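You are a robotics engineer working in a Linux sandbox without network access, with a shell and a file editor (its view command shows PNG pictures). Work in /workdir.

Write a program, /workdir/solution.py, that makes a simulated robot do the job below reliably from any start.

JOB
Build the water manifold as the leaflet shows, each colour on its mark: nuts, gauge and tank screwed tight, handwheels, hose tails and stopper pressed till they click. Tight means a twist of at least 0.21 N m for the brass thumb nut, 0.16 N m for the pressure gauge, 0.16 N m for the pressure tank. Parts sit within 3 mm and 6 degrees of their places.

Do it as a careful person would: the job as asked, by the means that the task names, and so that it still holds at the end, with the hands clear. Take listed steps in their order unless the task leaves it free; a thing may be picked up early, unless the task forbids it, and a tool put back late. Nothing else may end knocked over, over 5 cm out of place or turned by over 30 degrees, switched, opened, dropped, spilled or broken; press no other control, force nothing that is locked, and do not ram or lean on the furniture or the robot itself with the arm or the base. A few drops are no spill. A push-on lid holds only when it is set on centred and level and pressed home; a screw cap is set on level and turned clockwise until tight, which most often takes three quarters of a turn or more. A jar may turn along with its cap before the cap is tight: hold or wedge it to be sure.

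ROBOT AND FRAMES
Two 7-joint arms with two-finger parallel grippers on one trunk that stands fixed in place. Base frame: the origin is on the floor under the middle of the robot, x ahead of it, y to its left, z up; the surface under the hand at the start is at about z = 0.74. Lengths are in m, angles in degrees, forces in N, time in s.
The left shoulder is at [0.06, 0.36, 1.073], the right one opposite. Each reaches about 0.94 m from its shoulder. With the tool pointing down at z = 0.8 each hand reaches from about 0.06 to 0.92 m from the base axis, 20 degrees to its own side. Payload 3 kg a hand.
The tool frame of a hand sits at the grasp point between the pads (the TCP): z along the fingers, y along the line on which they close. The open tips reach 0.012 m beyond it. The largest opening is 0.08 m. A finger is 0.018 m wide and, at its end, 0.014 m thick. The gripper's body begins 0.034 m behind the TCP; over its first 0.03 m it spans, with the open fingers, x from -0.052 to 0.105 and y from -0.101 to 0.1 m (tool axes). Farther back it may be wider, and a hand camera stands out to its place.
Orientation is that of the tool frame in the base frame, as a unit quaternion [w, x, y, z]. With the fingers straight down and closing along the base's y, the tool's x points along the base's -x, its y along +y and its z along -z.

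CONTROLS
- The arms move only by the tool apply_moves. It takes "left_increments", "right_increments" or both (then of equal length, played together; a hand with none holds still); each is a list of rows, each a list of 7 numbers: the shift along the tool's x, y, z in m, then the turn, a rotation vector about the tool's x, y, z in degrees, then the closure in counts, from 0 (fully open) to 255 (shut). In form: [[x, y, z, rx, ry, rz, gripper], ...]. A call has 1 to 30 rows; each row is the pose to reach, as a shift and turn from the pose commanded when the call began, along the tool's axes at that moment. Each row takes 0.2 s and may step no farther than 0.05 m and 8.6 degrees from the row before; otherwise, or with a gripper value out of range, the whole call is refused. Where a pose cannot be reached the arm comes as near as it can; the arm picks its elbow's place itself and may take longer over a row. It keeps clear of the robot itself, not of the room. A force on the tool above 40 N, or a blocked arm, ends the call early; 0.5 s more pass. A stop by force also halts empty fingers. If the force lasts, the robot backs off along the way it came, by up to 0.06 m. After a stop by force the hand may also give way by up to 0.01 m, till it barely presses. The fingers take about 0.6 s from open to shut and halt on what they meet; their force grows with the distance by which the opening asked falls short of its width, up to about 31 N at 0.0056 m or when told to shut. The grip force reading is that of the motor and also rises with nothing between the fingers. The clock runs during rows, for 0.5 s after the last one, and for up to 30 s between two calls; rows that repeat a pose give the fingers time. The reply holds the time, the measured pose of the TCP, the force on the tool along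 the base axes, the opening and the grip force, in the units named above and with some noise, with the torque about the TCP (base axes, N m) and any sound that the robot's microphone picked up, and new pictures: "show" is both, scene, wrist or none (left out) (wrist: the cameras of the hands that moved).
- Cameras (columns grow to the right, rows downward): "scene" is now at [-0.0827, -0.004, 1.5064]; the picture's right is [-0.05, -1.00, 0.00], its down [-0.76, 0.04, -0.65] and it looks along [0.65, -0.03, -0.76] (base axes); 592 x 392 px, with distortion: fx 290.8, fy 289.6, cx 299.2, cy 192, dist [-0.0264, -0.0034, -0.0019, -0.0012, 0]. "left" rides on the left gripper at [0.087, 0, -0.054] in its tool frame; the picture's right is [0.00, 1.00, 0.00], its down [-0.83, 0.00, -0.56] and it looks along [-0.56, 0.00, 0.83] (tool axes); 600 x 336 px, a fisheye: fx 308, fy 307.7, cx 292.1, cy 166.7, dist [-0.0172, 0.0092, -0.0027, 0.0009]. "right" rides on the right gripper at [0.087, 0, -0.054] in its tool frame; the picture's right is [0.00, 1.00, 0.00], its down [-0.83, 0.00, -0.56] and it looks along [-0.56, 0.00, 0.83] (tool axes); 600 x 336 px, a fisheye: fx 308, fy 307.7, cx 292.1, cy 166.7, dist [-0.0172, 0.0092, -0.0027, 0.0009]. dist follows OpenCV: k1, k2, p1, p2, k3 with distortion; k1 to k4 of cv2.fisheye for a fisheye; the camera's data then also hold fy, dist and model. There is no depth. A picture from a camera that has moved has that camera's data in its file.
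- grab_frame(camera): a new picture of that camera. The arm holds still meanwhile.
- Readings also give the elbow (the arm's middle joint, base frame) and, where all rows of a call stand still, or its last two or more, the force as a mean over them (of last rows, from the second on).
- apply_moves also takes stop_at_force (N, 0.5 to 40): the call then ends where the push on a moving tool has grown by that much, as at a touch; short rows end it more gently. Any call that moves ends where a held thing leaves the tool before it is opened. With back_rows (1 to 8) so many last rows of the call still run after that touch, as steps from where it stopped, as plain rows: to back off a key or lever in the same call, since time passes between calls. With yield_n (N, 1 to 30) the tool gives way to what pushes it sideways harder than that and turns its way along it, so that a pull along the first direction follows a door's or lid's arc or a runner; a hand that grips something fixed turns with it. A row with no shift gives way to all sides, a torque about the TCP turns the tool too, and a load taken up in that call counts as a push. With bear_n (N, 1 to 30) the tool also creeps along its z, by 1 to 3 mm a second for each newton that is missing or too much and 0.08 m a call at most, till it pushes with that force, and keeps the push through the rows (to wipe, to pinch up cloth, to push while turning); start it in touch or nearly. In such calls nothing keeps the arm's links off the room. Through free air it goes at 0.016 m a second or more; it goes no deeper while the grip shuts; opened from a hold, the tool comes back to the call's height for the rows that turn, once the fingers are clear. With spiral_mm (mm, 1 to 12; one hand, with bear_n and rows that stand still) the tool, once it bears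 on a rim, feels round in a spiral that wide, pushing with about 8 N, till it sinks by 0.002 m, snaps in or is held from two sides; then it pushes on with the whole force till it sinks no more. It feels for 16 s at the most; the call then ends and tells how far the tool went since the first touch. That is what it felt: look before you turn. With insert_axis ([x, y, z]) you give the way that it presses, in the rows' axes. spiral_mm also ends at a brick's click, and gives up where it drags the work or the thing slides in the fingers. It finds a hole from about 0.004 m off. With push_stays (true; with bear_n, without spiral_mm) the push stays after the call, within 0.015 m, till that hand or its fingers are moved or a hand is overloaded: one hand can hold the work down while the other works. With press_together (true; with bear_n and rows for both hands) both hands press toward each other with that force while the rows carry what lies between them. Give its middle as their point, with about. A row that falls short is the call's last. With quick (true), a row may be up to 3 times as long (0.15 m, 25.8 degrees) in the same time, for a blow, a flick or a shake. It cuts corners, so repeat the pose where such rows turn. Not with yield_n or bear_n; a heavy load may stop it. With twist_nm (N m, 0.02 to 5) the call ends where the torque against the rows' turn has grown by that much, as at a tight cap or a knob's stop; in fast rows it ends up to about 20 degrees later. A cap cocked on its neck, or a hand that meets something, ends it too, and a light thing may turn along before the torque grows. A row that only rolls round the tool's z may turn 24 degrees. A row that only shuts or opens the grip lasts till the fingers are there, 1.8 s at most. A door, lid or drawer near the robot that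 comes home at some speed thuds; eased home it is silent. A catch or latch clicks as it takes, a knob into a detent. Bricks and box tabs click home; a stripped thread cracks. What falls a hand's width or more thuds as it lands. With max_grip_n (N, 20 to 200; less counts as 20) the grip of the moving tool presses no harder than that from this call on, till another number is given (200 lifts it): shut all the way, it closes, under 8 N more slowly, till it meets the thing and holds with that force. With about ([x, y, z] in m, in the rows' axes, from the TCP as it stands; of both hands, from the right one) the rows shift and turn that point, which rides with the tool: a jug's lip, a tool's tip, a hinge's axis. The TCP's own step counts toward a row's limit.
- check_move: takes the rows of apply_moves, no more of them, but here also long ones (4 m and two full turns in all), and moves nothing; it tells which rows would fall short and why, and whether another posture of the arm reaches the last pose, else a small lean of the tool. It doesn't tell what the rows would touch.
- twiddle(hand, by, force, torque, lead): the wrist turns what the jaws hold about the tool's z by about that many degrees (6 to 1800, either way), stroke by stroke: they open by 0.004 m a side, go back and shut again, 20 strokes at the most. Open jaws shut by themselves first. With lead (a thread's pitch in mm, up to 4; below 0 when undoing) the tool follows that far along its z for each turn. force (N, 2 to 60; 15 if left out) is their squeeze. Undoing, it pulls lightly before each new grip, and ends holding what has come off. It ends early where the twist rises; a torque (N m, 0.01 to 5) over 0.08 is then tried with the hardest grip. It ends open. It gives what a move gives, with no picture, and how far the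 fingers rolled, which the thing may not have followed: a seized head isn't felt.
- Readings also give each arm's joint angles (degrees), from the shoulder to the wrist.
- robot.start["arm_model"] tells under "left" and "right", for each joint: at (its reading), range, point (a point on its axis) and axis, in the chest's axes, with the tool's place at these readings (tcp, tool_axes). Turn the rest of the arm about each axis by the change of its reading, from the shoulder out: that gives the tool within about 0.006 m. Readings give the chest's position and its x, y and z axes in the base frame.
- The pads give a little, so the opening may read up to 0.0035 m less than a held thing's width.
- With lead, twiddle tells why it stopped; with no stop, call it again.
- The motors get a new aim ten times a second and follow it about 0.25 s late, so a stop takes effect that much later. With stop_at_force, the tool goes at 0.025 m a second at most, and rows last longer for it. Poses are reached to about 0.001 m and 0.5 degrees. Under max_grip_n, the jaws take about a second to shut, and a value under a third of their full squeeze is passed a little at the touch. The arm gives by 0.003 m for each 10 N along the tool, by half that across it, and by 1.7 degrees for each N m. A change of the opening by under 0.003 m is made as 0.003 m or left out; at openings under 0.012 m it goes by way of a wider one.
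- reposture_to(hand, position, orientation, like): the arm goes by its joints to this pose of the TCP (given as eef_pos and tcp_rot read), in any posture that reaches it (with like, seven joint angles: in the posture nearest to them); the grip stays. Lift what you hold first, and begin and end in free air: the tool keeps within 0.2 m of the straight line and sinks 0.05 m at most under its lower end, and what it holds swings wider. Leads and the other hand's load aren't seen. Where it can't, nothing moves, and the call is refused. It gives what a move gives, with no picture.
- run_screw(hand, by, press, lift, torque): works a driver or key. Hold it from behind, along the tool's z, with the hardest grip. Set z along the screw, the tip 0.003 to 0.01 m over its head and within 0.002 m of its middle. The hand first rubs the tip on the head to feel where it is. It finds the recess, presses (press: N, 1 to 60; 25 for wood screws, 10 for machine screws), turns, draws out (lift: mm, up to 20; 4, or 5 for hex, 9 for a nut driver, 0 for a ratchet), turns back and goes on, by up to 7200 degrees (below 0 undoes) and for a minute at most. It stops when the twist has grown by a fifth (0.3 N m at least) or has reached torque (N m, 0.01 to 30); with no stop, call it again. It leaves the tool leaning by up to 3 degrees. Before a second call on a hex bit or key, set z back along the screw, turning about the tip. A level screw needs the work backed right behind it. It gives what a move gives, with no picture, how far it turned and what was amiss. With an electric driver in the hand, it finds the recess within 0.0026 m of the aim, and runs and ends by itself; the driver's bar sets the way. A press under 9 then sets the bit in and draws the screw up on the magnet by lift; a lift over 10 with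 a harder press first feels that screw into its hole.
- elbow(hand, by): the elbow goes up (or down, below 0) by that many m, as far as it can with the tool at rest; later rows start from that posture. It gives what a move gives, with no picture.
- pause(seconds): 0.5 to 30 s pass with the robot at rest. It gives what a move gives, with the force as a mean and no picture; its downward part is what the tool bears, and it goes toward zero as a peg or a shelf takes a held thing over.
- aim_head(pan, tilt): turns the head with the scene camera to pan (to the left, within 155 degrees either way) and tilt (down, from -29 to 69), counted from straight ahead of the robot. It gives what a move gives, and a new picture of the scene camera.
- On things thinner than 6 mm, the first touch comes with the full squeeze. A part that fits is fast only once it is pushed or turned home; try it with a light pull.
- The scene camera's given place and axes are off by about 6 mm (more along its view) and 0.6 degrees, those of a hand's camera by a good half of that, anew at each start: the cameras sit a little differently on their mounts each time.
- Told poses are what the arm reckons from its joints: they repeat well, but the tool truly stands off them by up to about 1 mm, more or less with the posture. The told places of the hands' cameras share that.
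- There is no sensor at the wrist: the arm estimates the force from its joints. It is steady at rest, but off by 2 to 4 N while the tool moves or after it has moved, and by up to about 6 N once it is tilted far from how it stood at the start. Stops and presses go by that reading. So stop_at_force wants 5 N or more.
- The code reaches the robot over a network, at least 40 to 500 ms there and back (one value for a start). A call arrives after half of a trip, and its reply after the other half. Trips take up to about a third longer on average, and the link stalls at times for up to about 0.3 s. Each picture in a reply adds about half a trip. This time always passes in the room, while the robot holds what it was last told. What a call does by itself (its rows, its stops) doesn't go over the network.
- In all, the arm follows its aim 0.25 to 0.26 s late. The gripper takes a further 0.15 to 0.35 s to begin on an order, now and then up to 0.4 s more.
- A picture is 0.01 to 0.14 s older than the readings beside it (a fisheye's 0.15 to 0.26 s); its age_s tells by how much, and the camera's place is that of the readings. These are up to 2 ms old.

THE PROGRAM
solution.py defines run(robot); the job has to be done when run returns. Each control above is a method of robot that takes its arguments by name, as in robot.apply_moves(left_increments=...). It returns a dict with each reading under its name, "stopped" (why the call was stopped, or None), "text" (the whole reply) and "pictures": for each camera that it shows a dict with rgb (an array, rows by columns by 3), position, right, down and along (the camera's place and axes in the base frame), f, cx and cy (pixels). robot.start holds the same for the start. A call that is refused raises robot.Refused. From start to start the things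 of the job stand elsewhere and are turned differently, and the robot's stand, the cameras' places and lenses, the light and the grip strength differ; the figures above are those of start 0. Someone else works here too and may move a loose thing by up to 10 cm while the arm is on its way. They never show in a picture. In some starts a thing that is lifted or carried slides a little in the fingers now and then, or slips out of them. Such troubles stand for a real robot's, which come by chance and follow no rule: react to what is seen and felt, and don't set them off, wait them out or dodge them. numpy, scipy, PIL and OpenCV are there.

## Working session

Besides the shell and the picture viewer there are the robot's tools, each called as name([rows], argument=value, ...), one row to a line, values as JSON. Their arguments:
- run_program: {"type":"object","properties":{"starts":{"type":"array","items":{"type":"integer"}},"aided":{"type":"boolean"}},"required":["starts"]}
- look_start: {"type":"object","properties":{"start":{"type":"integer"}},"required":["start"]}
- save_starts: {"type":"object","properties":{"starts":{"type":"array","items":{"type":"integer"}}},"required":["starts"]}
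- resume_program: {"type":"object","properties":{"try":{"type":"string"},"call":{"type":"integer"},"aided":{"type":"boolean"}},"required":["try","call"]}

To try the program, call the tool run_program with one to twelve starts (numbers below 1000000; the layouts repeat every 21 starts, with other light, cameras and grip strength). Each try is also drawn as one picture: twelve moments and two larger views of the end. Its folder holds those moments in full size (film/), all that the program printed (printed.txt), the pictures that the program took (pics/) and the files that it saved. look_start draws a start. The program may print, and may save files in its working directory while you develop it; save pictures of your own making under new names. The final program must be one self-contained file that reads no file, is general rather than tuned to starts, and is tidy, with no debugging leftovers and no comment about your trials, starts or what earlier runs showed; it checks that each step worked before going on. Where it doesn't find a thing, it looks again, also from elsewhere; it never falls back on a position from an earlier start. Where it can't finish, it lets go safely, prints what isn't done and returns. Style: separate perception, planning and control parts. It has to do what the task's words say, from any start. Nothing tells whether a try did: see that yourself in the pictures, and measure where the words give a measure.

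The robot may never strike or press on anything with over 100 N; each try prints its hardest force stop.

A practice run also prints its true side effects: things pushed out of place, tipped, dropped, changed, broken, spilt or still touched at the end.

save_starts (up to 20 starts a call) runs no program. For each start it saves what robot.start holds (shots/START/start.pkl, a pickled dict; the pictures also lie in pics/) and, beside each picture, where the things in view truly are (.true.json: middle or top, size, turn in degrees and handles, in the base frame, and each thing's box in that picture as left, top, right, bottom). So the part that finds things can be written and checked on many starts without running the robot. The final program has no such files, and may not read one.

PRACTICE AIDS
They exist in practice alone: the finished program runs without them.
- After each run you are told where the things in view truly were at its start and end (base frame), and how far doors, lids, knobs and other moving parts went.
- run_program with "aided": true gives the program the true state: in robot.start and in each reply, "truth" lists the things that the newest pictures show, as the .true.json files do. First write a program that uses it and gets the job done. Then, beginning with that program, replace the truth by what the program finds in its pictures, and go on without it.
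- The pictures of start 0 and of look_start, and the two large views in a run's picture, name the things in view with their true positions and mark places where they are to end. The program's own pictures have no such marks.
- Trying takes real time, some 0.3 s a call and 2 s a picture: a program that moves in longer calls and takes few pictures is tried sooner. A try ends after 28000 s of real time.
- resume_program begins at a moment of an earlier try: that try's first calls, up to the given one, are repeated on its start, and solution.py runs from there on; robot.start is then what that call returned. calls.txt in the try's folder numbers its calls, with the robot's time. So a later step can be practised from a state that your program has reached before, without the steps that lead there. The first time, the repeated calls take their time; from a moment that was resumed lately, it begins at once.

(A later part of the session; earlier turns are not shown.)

```bash
cd /workdir; ls; wc -l dev/src/*; cat dev/src/00_head* dev/src/10_geometry* dev/src/20_shapes*
```

```text
dev
pics
runs
sheet.py
shots
solution.py
start0
v
    18 dev/src/00_head.py
   168 dev/src/10_geometry.py
   243 dev/src/20_shapes.py
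   375 dev/src/30_views.py
   331 dev/src/40_scene.py
   438 dev/src/50_planning.py
   550 dev/src/60_control.py
  2123 total
"""Builds the water manifold with two arms and their wrist cameras.

The file has five parts: geometry, the shapes of the kit, perception, planning and control.
Lengths are in metres and angles in degrees unless a name says otherwise.
"""
import itertools
from dataclasses import dataclass, replace
from functools import cache, cached_property

import cv2
import numpy as np
from scipy.linalg import block_diag
from scipy.spatial.distance import cdist
from scipy.spatial.transform import Rotation
from scipy.special import expit

MM = 0.001
SIDES = ("left", "right")


# ======================================================================================
# Geometry
# ======================================================================================

AHEAD, LEFT, UP = np.eye(3)


def norm(vectors):
    return np.linalg.norm(vectors, axis=-1)


def unit(vectors):
    vectors = np.asarray(vectors, float)
    return vectors / (norm(vectors)[..., None] + 1e-12)


def wrap(degrees):
    return (degrees + 180) % 360 - 180


def angle_between(a, b):
    return np.degrees(np.arccos(np.clip(np.dot(unit(a), unit(b)), -1, 1)))


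def heading(vector):
    return np.degrees(np.arctan2(vector[..., 1], vector[..., 0]))


def spun(rotation_vector):
    return Rotation.from_rotvec(rotation_vector).as_matrix()


def turn(axis, degrees):
    return spun(unit(axis) * np.radians(degrees))


def swing(a, b):
    """The shortest rotation that takes direction a to direction b."""
    axis = np.cross(a, b)
    if norm(axis) < 1e-9:
        axis = np.cross(a, LEFT if abs(a[1]) < 0.9 else AHEAD)
    return turn(axis, angle_between(a, b))


def axes_from(z, y):
    """Axes with the given z, and a y as near to the given one as can be."""
    z = unit(z)
    x = unit(np.cross(y, z))
    return np.column_stack([x, np.cross(z, x), z])


def tool_axes(spin=0.0, pointing=-UP):
    """Axes of a tool that points down, is spun about the vertical and then swung to `pointing`."""
    return swing(-UP, pointing) @ turn(UP, spin) @ np.diag([-1.0, 1, -1])


def spin_of(axes):
    return heading(-swing(axes[:, 2], -UP) @ axes[:, 0])


class Pose:
    """A position p and axes R (as columns)."""

    def __init__(self, p=(0, 0, 0), R=np.eye(3)):
        self.p, self.R = np.array(p, float), np.array(R, float)
        self.x, self.y, self.z = self.R.T

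    def __matmul__(self, other):
        return Pose(self.p + self.R @ other.p, self.R @ other.R)

    def inverse(self):
        return Pose(-self.p @ self.R, self.R.T)

    def apply(self, points):
        return np.asarray(points) @ self.R.T + self.p

    def local(self, points):
        return (np.asarray(points) - self.p) @ self.R

    def shifted(self, vector):
        return Pose(self.p + vector, self.R)

    def turned(self, rotation, about=None):
        about = self.p if about is None else about
        return Pose(about + rotation @ (self.p - about), rotation @ self.R)

    def backed(self, distance):
        return self.shifted(-distance * self.z)

    def is_near(self, other, distance, degrees):
        return norm(self.p - other.p) < distance and np.trace(self.R.T @ other.R) > 1 + 2 * np.cos(np.radians(degrees))


def flat_pose(position, yaw):
    return Pose(position, turn(UP, yaw))


class Chain:
    """Kinematics of one arm, from the model that the robot gives."""

    MARGINS = np.radians([(5, -5), (5, -5), (5, -5), (23, 5), (12, -12), (6, -6), (16, -16)])

    def __init__(self, model, chest):
        self.rest = np.radians(model["at"])
        self.range = np.radians(model["range"])
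        self.limits = self.range + self.MARGINS
        self.points = chest.apply(model["point"])
        self.axes = unit(np.array(model["axis"]) @ chest.R.T)
        self.tool = chest @ Pose(model["tcp"], np.transpose(model["tool_axes"]))
        self.shoulder = self.points[0]

    def forward(self, joints):
        """Tool position, tool axes, joint axes and joint points for rows of joint angles (rad)."""
        R, t = np.tile(np.eye(3), (len(joints), 1, 1)), np.zeros((len(joints), 3))
        axes, points = [], []
        for axis, point, change in zip(self.axes, self.points, (joints - self.rest).T):
            axes.append(R @ axis)
            points.append(R @ point + t)
            Q = spun(axes[-1] * change[:, None])
            R, t = Q @ R, np.einsum("nij,nj->ni", Q, t - points[-1]) + points[-1]
        return R @ self.tool.p + t, R @ self.tool.R, np.stack(axes, 1), np.stack(points, 1)

    def solve(self, poses):
        """Elbow-up joint angles for each pose, and whether they lie safely within the limits."""
        goal_p, goal_R = np.array([pose.p for pose in poses]), np.array([pose.R for pose in poses])
        joints, free = np.tile(self.rest, (len(poses), 1)), [0, 1, 3, 4, 5]
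        joints[:, 2] = 0
        joints[:, 0] = self.axes[0, 2] * np.radians(heading(goal_p - 0.2 * goal_R[..., 2] - self.shoulder))
        for _ in range(14):
            p, R, axes, points = self.forward(joints)
            miss = np.hstack([goal_p - p, 0.2 * (goal_R[..., 2] - R[..., 2])])
            J = np.concatenate([np.cross(axes, p[:, None] - points), 0.2 * np.cross(axes, R[:, None, :, 2])], 2)[:, free]
            step = np.linalg.solve(J @ J.transpose(0, 2, 1) + 2e-4 * np.eye(5), J @ miss[..., None])[..., 0]
            joints[:, free] += step / np.maximum(1, 2 * np.abs(step).max(1, keepdims=True))
        roll = np.arctan2((np.cross(R[..., 0], goal_R[..., 0]) * axes[:, 6]).sum(1), (R[..., 0] * goal_R[..., 0]).sum(1))
        middle = self.limits[6].mean()
        joints[:, 6] = middle + np.radians(wrap(np.degrees(joints[:, 6] + roll - middle)))
        inside = (joints > self.limits[:, 0]) & (joints < self.limits[:, 1])
        return joints, inside.all(1) & (norm(miss) < 3 * MM)

    def track(self, joints, poses):
        """The joint angles along the poses as the arm takes them, which is with the least motion of its joints."""
        path = []
        for pose in poses:
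            for _ in range(3):
                p, R, axes, points = (value[0] for value in self.forward(joints[None]))
                J = np.hstack([np.cross(axes, p - points), axes]).T
                miss = np.r_[pose.p - p, Rotation.from_matrix(pose.R @ R.T).as_rotvec()]
                joints = joints + J.T @ np.linalg.solve(J @ J.T + 1e-5 * np.eye(6), miss)
            path.append(joints)

    def spin_change(self, joints, start, goal):
        """The tool's spin from its present pose to a goal, the way round that the wrist's range allows."""
        senses = np.array([self.axes[0, 2], -np.sign(self.axes[6] @ self.tool.z)])
        rough = np.degrees(senses @ (self.solve([goal])[0][0] - joints)[[0, 6]] + self.axes[0, 2] * -joints[2])
        return rough + wrap(spin_of(goal.R) - spin_of(start.R) - rough)

    def roll_range(self, joints):
        """How far the wrist can still roll the tool about its z: backwards (negative) and forwards."""
        return np.sort(np.degrees(self.limits[6] - joints[6]) * np.sign(self.axes[6] @ self.tool.z))

    def deflection(self, joints, offsets):
        """How far small offsets of the joints carry the tool from its told pose."""
        _, _, axes, points = self.forward(joints[None])
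        return Pose(offsets @ np.cross(points[0], axes[0]), spun(offsets @ axes[0]))


# ======================================================================================
# Shapes of the kit, the bench and the hand (tables in mm)
# ======================================================================================

RED, BLUE, BRASS, BLACK, PALE, GREY, WOOD, BENCH, HOLE = range(9)


@dataclass
class Solid:
    """A convex piece of one colour: the points that span it, and points all over its surface."""
    colour: int
    corners: np.ndarray
    skin: np.ndarray

    @cached_property
    def bounds(self):
        return self.corners.min(0), self.corners.max(0)


def circle(radius, height, count):
    angles = np.arange(count) * 2 * np.pi / count
    return np.column_stack([radius * np.cos(angles), radius * np.sin(angles), np.full(count, height)])


def lathe(colour, *profile, at=(0, 0)):
    """A turned piece from (height, radius) pairs."""
    edge = np.array([(profile[0][0], 0), *profile, (profile[-1][0], 0)], float)
    stations = np.vstack([np.linspace(a, b, int(norm(b - a) / 4) + 1, endpoint=False) for a, b in zip(edge, edge[1:])])
    skin = np.vstack([circle(radius, height, int(1.6 * radius) + 1) for height, radius in stations])
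    corners = np.vstack([circle(radius, height, 32) for height, radius in profile])
    return Solid(colour, (corners + [*at, 0]) * MM, (skin + [*at, 0]) * MM)


def cuboid(colour, *spans, spacing=5):
    grid = np.array(list(itertools.product(*(np.linspace(a, b, int((b - a) / spacing) + 2) for a, b in spans))))
    outside = ((grid == grid.min(0)) | (grid == grid.max(0))).any(1)
    return Solid(colour, np.array(list(itertools.product(*spans))) * MM, grid[outside] * MM)


@dataclass(eq=False)
class Kind:
    """One sort of part. Its z runs along its axis, from the foot that goes on or into the block."""
    name: str
    solids: list
    count: int = 1
    rests: tuple = (0,)        # the tilts at which it rests on a level top
    leans: tuple = ()          # tilts at which it may lean on something
    grips: tuple = ()          # (height of the TCP, width, angles between the hand and the axis)
    end_grip: tuple = ()       # (height of the TCP, width, distance off the axis) to take it by its ends
    touch: float = 0.0         # height of its foot over the block where it can first meet something
    entered: float = 0.0       # height of its foot once it is on or in, before it is pressed or screwed
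    seated: float = 0.0        # height of its foot in the end
    clicks: bool = False
    turns: float = 0.0
    torque: float = 0.0

    @cached_property
    def skin(self):
        return np.vstack([solid.skin for solid in self.solids])

    @cached_property
    def length(self):
        return self.skin[:, 2].max()

    @cached_property
    def middle(self):
        return (self.skin.min(0) + self.skin.max(0)) / 2

    @cached_property
    def radius(self):
        return norm(self.skin - self.middle).max()

    @cached_property
    def colours(self):
        return sorted({solid.colour for solid in self.solids})

    @property
    def is_tippy(self):
        """Whether it has to be screwed in some way before it stands by itself."""
        return self.touch - self.entered < 5 * MM

    @property
    def pitch(self):
        return (self.entered - self.seated) / self.turns

    @cached_property
    def installed(self):
        """What shows of it above the block."""
        solids = [solid for solid in self.solids if solid.bounds[1][2] > 1 * MM - self.seated]
        return replace(self, solids=solids)


@dataclass(eq=False)
class Body:
    kind: Kind
    pose: Pose
    views: tuple = ()          # the views that show it in this pose

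    @property
    def centre(self):
        return self.pose.apply(self.kind.middle)

    @property
    def tilt(self):
        return angle_between(self.pose.z, UP)

    @cached_property
    def skin(self):
        return self.pose.apply(self.kind.skin)


ALONG, ACROSS, REVERSED = (0, 25, 45), (90, 70, 110, 130), (180, 155)


def cartridge(name, colour):
    return Kind(f"{name} cartridge", [
        lathe(BRASS, (0, 10.5), (0.8, 11.3), (24, 11.3)), lathe(colour, (24, 14.9), (31.5, 14.9)),
        lathe(BRASS, (31.5, 5.7), (51, 5.7)), lathe(BRASS, (51, 4), (60.5, 4))],
        count=2, rests=(0, 81), leans=(60, 100), grips=((45, 11.4, ALONG), (12, 22.6, ACROSS)), end_grip=(30, 60.5, 0),
        entered=-24 * MM, seated=-24 * MM)


def hose_tail(name, colour, count):
    return Kind(f"{name} hose tail", [
        lathe(colour, (0, 4.5), (1.5, 5.8), (24.3, 5.8)), lathe(colour, (24.3, 10.2), (37.8, 10.2)),
        lathe(colour, (37.8, 4.7), (62, 4.7)), *(lathe(colour, (foot, 5.9), (foot + 7, 4.8)) for foot in (41, 48, 55))],
        count=count, rests=(0, 90, 180), leans=(70, 110), end_grip=(31, 62, 0),
        grips=((51, 11.5, ALONG), (12, 11.6, ACROSS + REVERSED), (25, 20.4, ACROSS), (34, 20.4, ACROSS)),
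        entered=-22.7 * MM, seated=-24 * MM, clicks=True)


def handwheel(name, colour):
    return Kind(f"{name} handwheel", [
        lathe(colour, (0, 15), (3, 16.4), (12, 16.4), (14.5, 14.9)), lathe(PALE, (14.5, 6.55), (15, 6.55))],
        count=2, rests=(0, 180), leans=(35, 90, 145), grips=((13, 33.4, ALONG), (7, 33.4, (135,)), (1.5, 33.4, REVERSED)),
        touch=37 * MM, entered=29.3 * MM, seated=28 * MM, clicks=True)


THREAD = lathe(BRASS, (0, 4.7), (1, 5.7), (12, 5.7))
CARTRIDGES = {RED: cartridge("red", RED), BLUE: cartridge("blue", BLUE)}
HANDWHEELS = {RED: handwheel("red", RED), BLUE: handwheel("blue", BLUE)}
STOPPER = Kind("blanking stopper", [lathe(BLACK, (0, 4.3), (2, 5.8), (24.3, 5.8)), lathe(BLACK, (24.3, 10.3), (37.7, 10.3))],
               rests=(0, 79, 180), leans=(100,), end_grip=(19, 37.7, 0),
               grips=((38, 20.6, ALONG), (11, 11.6, ACROSS + REVERSED), (31, 20.6, ACROSS)),
               entered=-22.7 * MM, seated=-24 * MM, clicks=True)
TAILS = {RED: hose_tail("red", RED, 1), BLUE: hose_tail("blue", BLUE, 2), BLACK: STOPPER}
NUT = Kind("thumb nut", [lathe(BLACK, (0, 3), (0.1, 3)), lathe(BRASS, (0.1, 7), (6.2, 7)),
                         lathe(BRASS, (6.2, 14.85), (15.3, 14.85)), lathe(BLACK, (15.3, 3), (15.4, 3))],
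           count=2, rests=(0, 180), leans=(35, 90, 145), grips=((15, 28.6, ALONG), (9, 28.6, (135,)), (2, 28.6, REVERSED)),
           touch=30 * MM, entered=19.3 * MM, seated=13 * MM, turns=6.0, torque=0.21)
GAUGE = Kind("pressure gauge", [THREAD, lathe(BRASS, (12, 8.4), (31.4, 8.4)), lathe(BLACK, (31.4, 20.6), (49.5, 20.6)),
                                lathe(PALE, (49.5, 19.2), (50, 19.2))],
             rests=(0, 65, 90, 180), end_grip=(25, 50, 0),
             grips=((47, 41.2, ALONG), (19, 16.8, ACROSS), (15, 16.8, ACROSS + REVERSED)),
             entered=-2.5 * MM, seated=-8 * MM, turns=3.5, torque=0.16)
TANK = Kind("pressure tank", [
    THREAD, lathe(BRASS, (12, 9), (32, 9)), lathe(BLACK, (101, 3.8), (111.6, 3.8)),
    lathe(BRASS, (32, 11), (36, 19), (40, 23.6), (44, 25.1), (89, 25.1), (93, 23.6), (97, 19), (101, 11))],
    rests=(0, 90), leans=(75,), grips=((85, 50.2, ALONG), (55, 50.2, ACROSS)), end_grip=(66.5, 69, 22),
    entered=-2.5 * MM, seated=-8 * MM, turns=3.5, torque=0.16)
ROUND_PARTS = [*CARTRIDGES.values(), *TAILS.values(), *HANDWHEELS.values(), NUT, GAUGE, TANK]

PORT_XS, END_X, VALVE_ROW, TAIL_ROW = (-78, -26, 26, 78), 134, -30, 30
VALVE_MARKS, TAIL_MARKS = (BLUE, BLUE, RED, RED), (BLUE, BLUE, RED, BLACK)
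PLATE = Kind("keeper plate", [cuboid(GREY, (-149, 149), (-16, 16), (0, 5)),
                              *(lathe(HOLE, (5, 8), (5.1, 8), at=(x, 0)) for x in PORT_XS),
                              *(lathe(HOLE, (5, 4), (5.1, 4), at=(x, 0)) for x in (-END_X, END_X))],
             touch=37 * MM, entered=8 * MM, seated=8 * MM)


def mark(colour, radius, x, y):
    return lathe(colour, (0, radius), (0.1, radius), at=(x, y))


# The block's origin lies on its top, amid the coloured marks.
MARKS = Kind("marks", [*(mark(colour, 17.5, x, VALVE_ROW) for x, colour in zip(PORT_XS, VALVE_MARKS)),
                       *(mark(colour, 13, x, TAIL_ROW) for x, colour in zip(PORT_XS, TAIL_MARKS)),
                       *(mark(BRASS, 10.4, x, TAIL_ROW) for x in (-END_X, END_X))])
BLOCK = Kind("block", [
    cuboid(WOOD, (-173, 173), (-72, 68), (-50, -38)), cuboid(PALE, (-158, 158), (-60, 56), (-38, 0)),
    cuboid(BLUE, (-184, -158), (-7, 7), (-27, -13)), cuboid(RED, (158, 184), (-7, 7), (-27, -13)), *MARKS.solids,
    *(lathe(BRASS, (0, 7), (8, 7), at=(x, VALVE_ROW)) for x in (-END_X, END_X)),
    *(lathe(GREY, (8, 3), (30, 3), at=(x, VALVE_ROW)) for x in (-END_X, END_X))])
BLOCK_HEIGHT, BOARD_HEIGHT, BENCH_HEIGHT = 50 * MM, 9 * MM, 0.74

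# The board's origin lies amid its top; it carries ring holders and two cradles for the plate.
BOARD = Kind("board", [cuboid(WOOD, (-420, 420), (-165, 165), (-0.1, 0), spacing=1000)])
BOARD_RIM = Kind("rim", [*(cuboid(WOOD, (-420, 420), (y, y), (-9, 0)) for y in (-165, 165)),
                         *(cuboid(WOOD, (x, x), (-165, 165), (-9, 0)) for x in (-420, 420))])
HOLDERS = Kind("holders", [
    *(lathe(WOOD, (0, radius), (height, radius), at=(side * x, y)) for side in (-1, 1) for x, y, radius, height in (
        (250, -125, 12, 12), (325, -125, 12, 12), (250, 20, 17.5, 8), (325, 20, 17.5, 8), (270, 115, 18, 12))),
    *(cuboid(WOOD, (x - 5, x + 5), (-137, -93), (0, 10)) for x in (-104, 104))])

# The leaflet's origin lies amid its lower edge, with y up the sheet.
LEAFLET = Kind("leaflet", [cuboid(GREY, (-210, 210), (0, 300), (-1, 0))])
LEAFLET_SLOPE = 62


@dataclass(eq=False)
class Slot:
    """The place of a part on the block."""
    kind: Kind
    x: float
    y: float

    def pose(self, block, height):
        return block @ Pose([self.x * MM, self.y * MM, height])

    def __str__(self):
        return f"{self.kind.name} at {self.x:+} mm along the block"


# The parts in the order that the leaflet gives.
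SLOTS = [*(Slot(CARTRIDGES[colour], x, VALVE_ROW) for x, colour in zip(PORT_XS, VALVE_MARKS)),
         Slot(PLATE, 0, VALVE_ROW), Slot(NUT, -END_X, VALVE_ROW), Slot(NUT, END_X, VALVE_ROW),
         *(Slot(TAILS[colour], x, TAIL_ROW) for x, colour in zip(PORT_XS, TAIL_MARKS)),
         *(Slot(HANDWHEELS[colour], x, VALVE_ROW) for x, colour in zip(PORT_XS, VALVE_MARKS)),
         Slot(GAUGE, -END_X, TAIL_ROW), Slot(TANK, END_X, TAIL_ROW)]


def hand_boxes(gap):
    """The hand as boxes in the tool frame: the fingers, then palm, housing, camera, stalk and wrist."""
    h = gap / 2 / MM
    finger = [((-9, 9), (h, h + 14), (-34, 12)), ((-10, 10), (h, h + 19), (-34, -6)), ((-11, 11), (h, h + 26), (-34, -16))]
    mirrored = [(x, (-y[1], -y[0]), z) for x, y, z in finger]
    body = [((-18, 18), (-101, 101), (-60, -34)), ((-23, 23), (-102, 102), (-100, -60)), ((-27, 27), (-70, 70), (-100, -40)),
            ((-53, -25), (-20, 20), (-82, -38)), ((70, 118), (-20, 20), (-85, -41)), ((25, 75), (-12, 12), (-100, -60)),
            ((-60, 60), (-60, 60), (-290, -100))]
    return np.array(finger + mirrored + body) * MM


FINGER_BOXES, FINGER_REACH, WIDEST_OPENING = 6, 12 * MM, 80 * MM

# The edges of a pad that the hand's camera sees, as pairs of ends; y counts from the pad's face.
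PAD_EDGES = np.array([((8.13, 4, 10.14), (8.13, 8.5, 10.14)), ((8.13, 10.07, 7.1), (8.13, 10.07, -2.7)),
                      ((5.1, 8.37, -5.75), (-5.1, 8.37, -5.75)), ((-8.13, 8.5, -5.75), (-8.13, 4, -5.75))]) * MM


def box_corners(boxes):
    return boxes[:, [0, 1, 2], np.array(list(itertools.product((0, 1), repeat=3)))]
```

```bash
cd /workdir; cat dev/build.py dev/debug.py dev/ed.py
```

```text
"""build.py dev [resume=path] [stop=name] [extra=file] | release"""
import sys,glob,re
opts=dict(a.split('=') for a in sys.argv[2:])
src=''.join(open(f).read() for f in sorted(glob.glob('/workdir/dev/src/*.py')))
if sys.argv[1]=='release':
    src='\n'.join(l for l in src.split('\n') if not l.endswith('#DBG'))
else:
    src+=open('/workdir/dev/debug.py').read()+'RESUME, STOP_AT, MAXSET = %r, %r, %s\n'%(opts.get('resume'),opts.get('stop'),opts.get('maxset',99))
    if 'resume' in opts: src=src.replace('    assembler = Assembler(robot)\n','    assembler = None\n')
    if 'extra' in opts: src+=open(opts['extra']).read()
compile(src,'solution.py','exec'); open(opts.get('out','/workdir/solution.py'),'w').write(src); print(len(src.split('\n')),'lines')

# ---- development only
import pickle, time, io, os, traceback
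T0 = time.time()
NOW = [0.0, 0]
np.set_printoptions(precision=2, suppress=True, linewidth=220)
def say(*a):
    with open('log.txt', 'a') as f: print('%4d %5.0f' % (NOW[1], NOW[0]), *a, file=f)
SKIP = ('hardest press', 'left_', 'right_', 'time_s', 'chest', 'head pan', 'left joints allow', 'right joints allow', 'stops so far', '{', 'stopped', 'truth')
TRUTH = [None]
def log_call(control, a, r):
    NOW[0] = r['time_s']; NOW[1] += 1
    if r.get('truth'): TRUTH[0] = r['truth']
    k = a.get('hand') or ('left' if 'left_increments' in a else 'right')
    ex = [l[:160] for l in r['text'].split('\n') if l and not l.startswith(SKIP)]
    opts = {x: y for x, y in a.items() if 'incr' not in x and x not in ('show', 'hand', 'insert_axis')}
    R = Rotation.from_quat(np.roll(r[k + '_tcp_rot'], -1)).as_matrix()
    with open('calls.log', 'a') as f:
        print(NOW[1], r['time_s'], round(time.time() - T0), k[0], control, len(a.get(k + '_increments', [])), opts, r[k + '_eef_pos'], 'spin %.1f tilt %.1f' % (spin_of(R), angle_between(R[:, 2], -UP)), 'gap', r[k + '_finger_gap'], 'F', r[k + '_wrist_force'], 'T', r[k + '_wrist_torque'], 'q', r[k + '_joint angles'], 'elb', r[k + '_elbow'], (r['stopped'] or '')[:140], ex, file=f)
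    if ex or (r['stopped'] and 'as much as was asked' not in r['stopped']): say('   >', control, opts, (r['stopped'] or '')[:140], ex)
def log_check(rows, r):
    NOW[1] += 1
    if any('fall short' in k for k in r): say('   check:', r['text'][:400].replace('\n', ' | '))
def describe(a):
    return '%s %s (%.3f %.3f %.3f) spin %.0f tilt %.0f open %.0f cost %.0f' % (a.hand.side[0].upper(), a.body.kind.name + ' t%.0f y%.0f' % (a.body.tilt, heading(a.body.pose.z)) if a.body else '', *a.tool.p, spin_of(a.tool.R), slant_of(a.tool), a.opening * 1000, a.cost)
def _table():
    t = {'c:' + k: v for k, v in globals().items() if isinstance(v, type) and v.__module__ == Pose.__module__}
    t.update({'k:' + k.name: k for k in ROUND_PARTS + [PLATE, MARKS, BLOCK]}); t.update({'s:%d' % i: s for i, s in enumerate(SLOTS)}); return t
class _P(pickle.Pickler):
    def persistent_id(s, o):
        if hasattr(o, 'apply_moves') and not isinstance(o, type): return 'robot'
        return s.ids.get(id(o))
    def reducer_override(s, o):
        if isinstance(o, (View, Body)):
            return (object.__new__, (type(o),), {k: v for k, v in o.__dict__.items() if k not in ('odds', 'shades', 'open', 'skin')})
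        return NotImplemented
def dumps(o, f):
    p = _P(f, 4); p.ids = {id(v): k for k, v in _table().items()}; p.dump(o)
def loads(f, robot=None):
    u = type('U', (pickle.Unpickler,), {'persistent_load': lambda s, i: robot if i == 'robot' else _table()[i]})(f); return u.load()
def _lean(scene):
    s = Scene(scene.block, scene.board, scene.leaflet, list(scene.filled)); s.loose = [Body(b.kind, b.pose) for b in scene.loose]; return s
def keep(job, view, aim):
    with open('views.pkl', 'ab') as f:
        dumps(dict(call=NOW[1], where=traceback.extract_stack(limit=3)[0].name + '/' + traceback.extract_stack(limit=2)[0].name, view=view, scene=_lean(job.scene), loads={h.side: h.load for h in job.hands}, tools={h.side: h.tool for h in job.hands}, tool=aim and aim.tool, body=aim and aim.body, truth=TRUTH[0]), f)
def keep_survey(job, views):
    say('scene:', ' | '.join('%s %s t%.0f y%.0f' % (b.kind.name, (b.centre * 1000).round().astype(int), b.tilt, heading(b.pose.z)) for b in job.scene.loose), 'MISSING', [k.name for k in job.scene.missing()])
    with open('views.pkl', 'ab') as f: dumps(dict(call=NOW[1], where='survey', views=views, scene=_lean(job.scene), truth=TRUTH[0]), f)
def checkpoint(job, slot):
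    say('=====', slot, 'real %.0f' % (time.time() - T0))
    reading = job.link.reading; job.link.reading = None
    with open('ckpt_%d.pkl' % NOW[1], 'wb') as f: dumps((job, NOW[1]), f)
    job.link.reading = reading
    if STOP_AT and STOP_AT in slot.kind.name: raise Unfinished('stop')
def resume(job, robot):
    if not RESUME: return job
    with open(RESUME, 'rb') as f: job, NOW[1] = loads(f, robot)
    job.link.reading = robot.start; job.build = lambda: [(checkpoint(job, s), job.install(s)) for s in SLOTS if s not in job.done]
    return job
SETBACKS = [0]
def count_setback(setback):
    say('SETBACK', setback); SETBACKS[0] += 1
    if SETBACKS[0] > MAXSET: raise Unfinished('too many setbacks (dev)')
def sub(f,a,b,n=1):
    import glob
    p=glob.glob('/workdir/dev/src/'+f+'*')[0]; s=open(p).read(); assert s.count(a)>=1,('missing',f,a); assert n==0 or s.count(a)==n,(f,a,s.count(a)); open(p,'w').write(s.replace(a,b))
```

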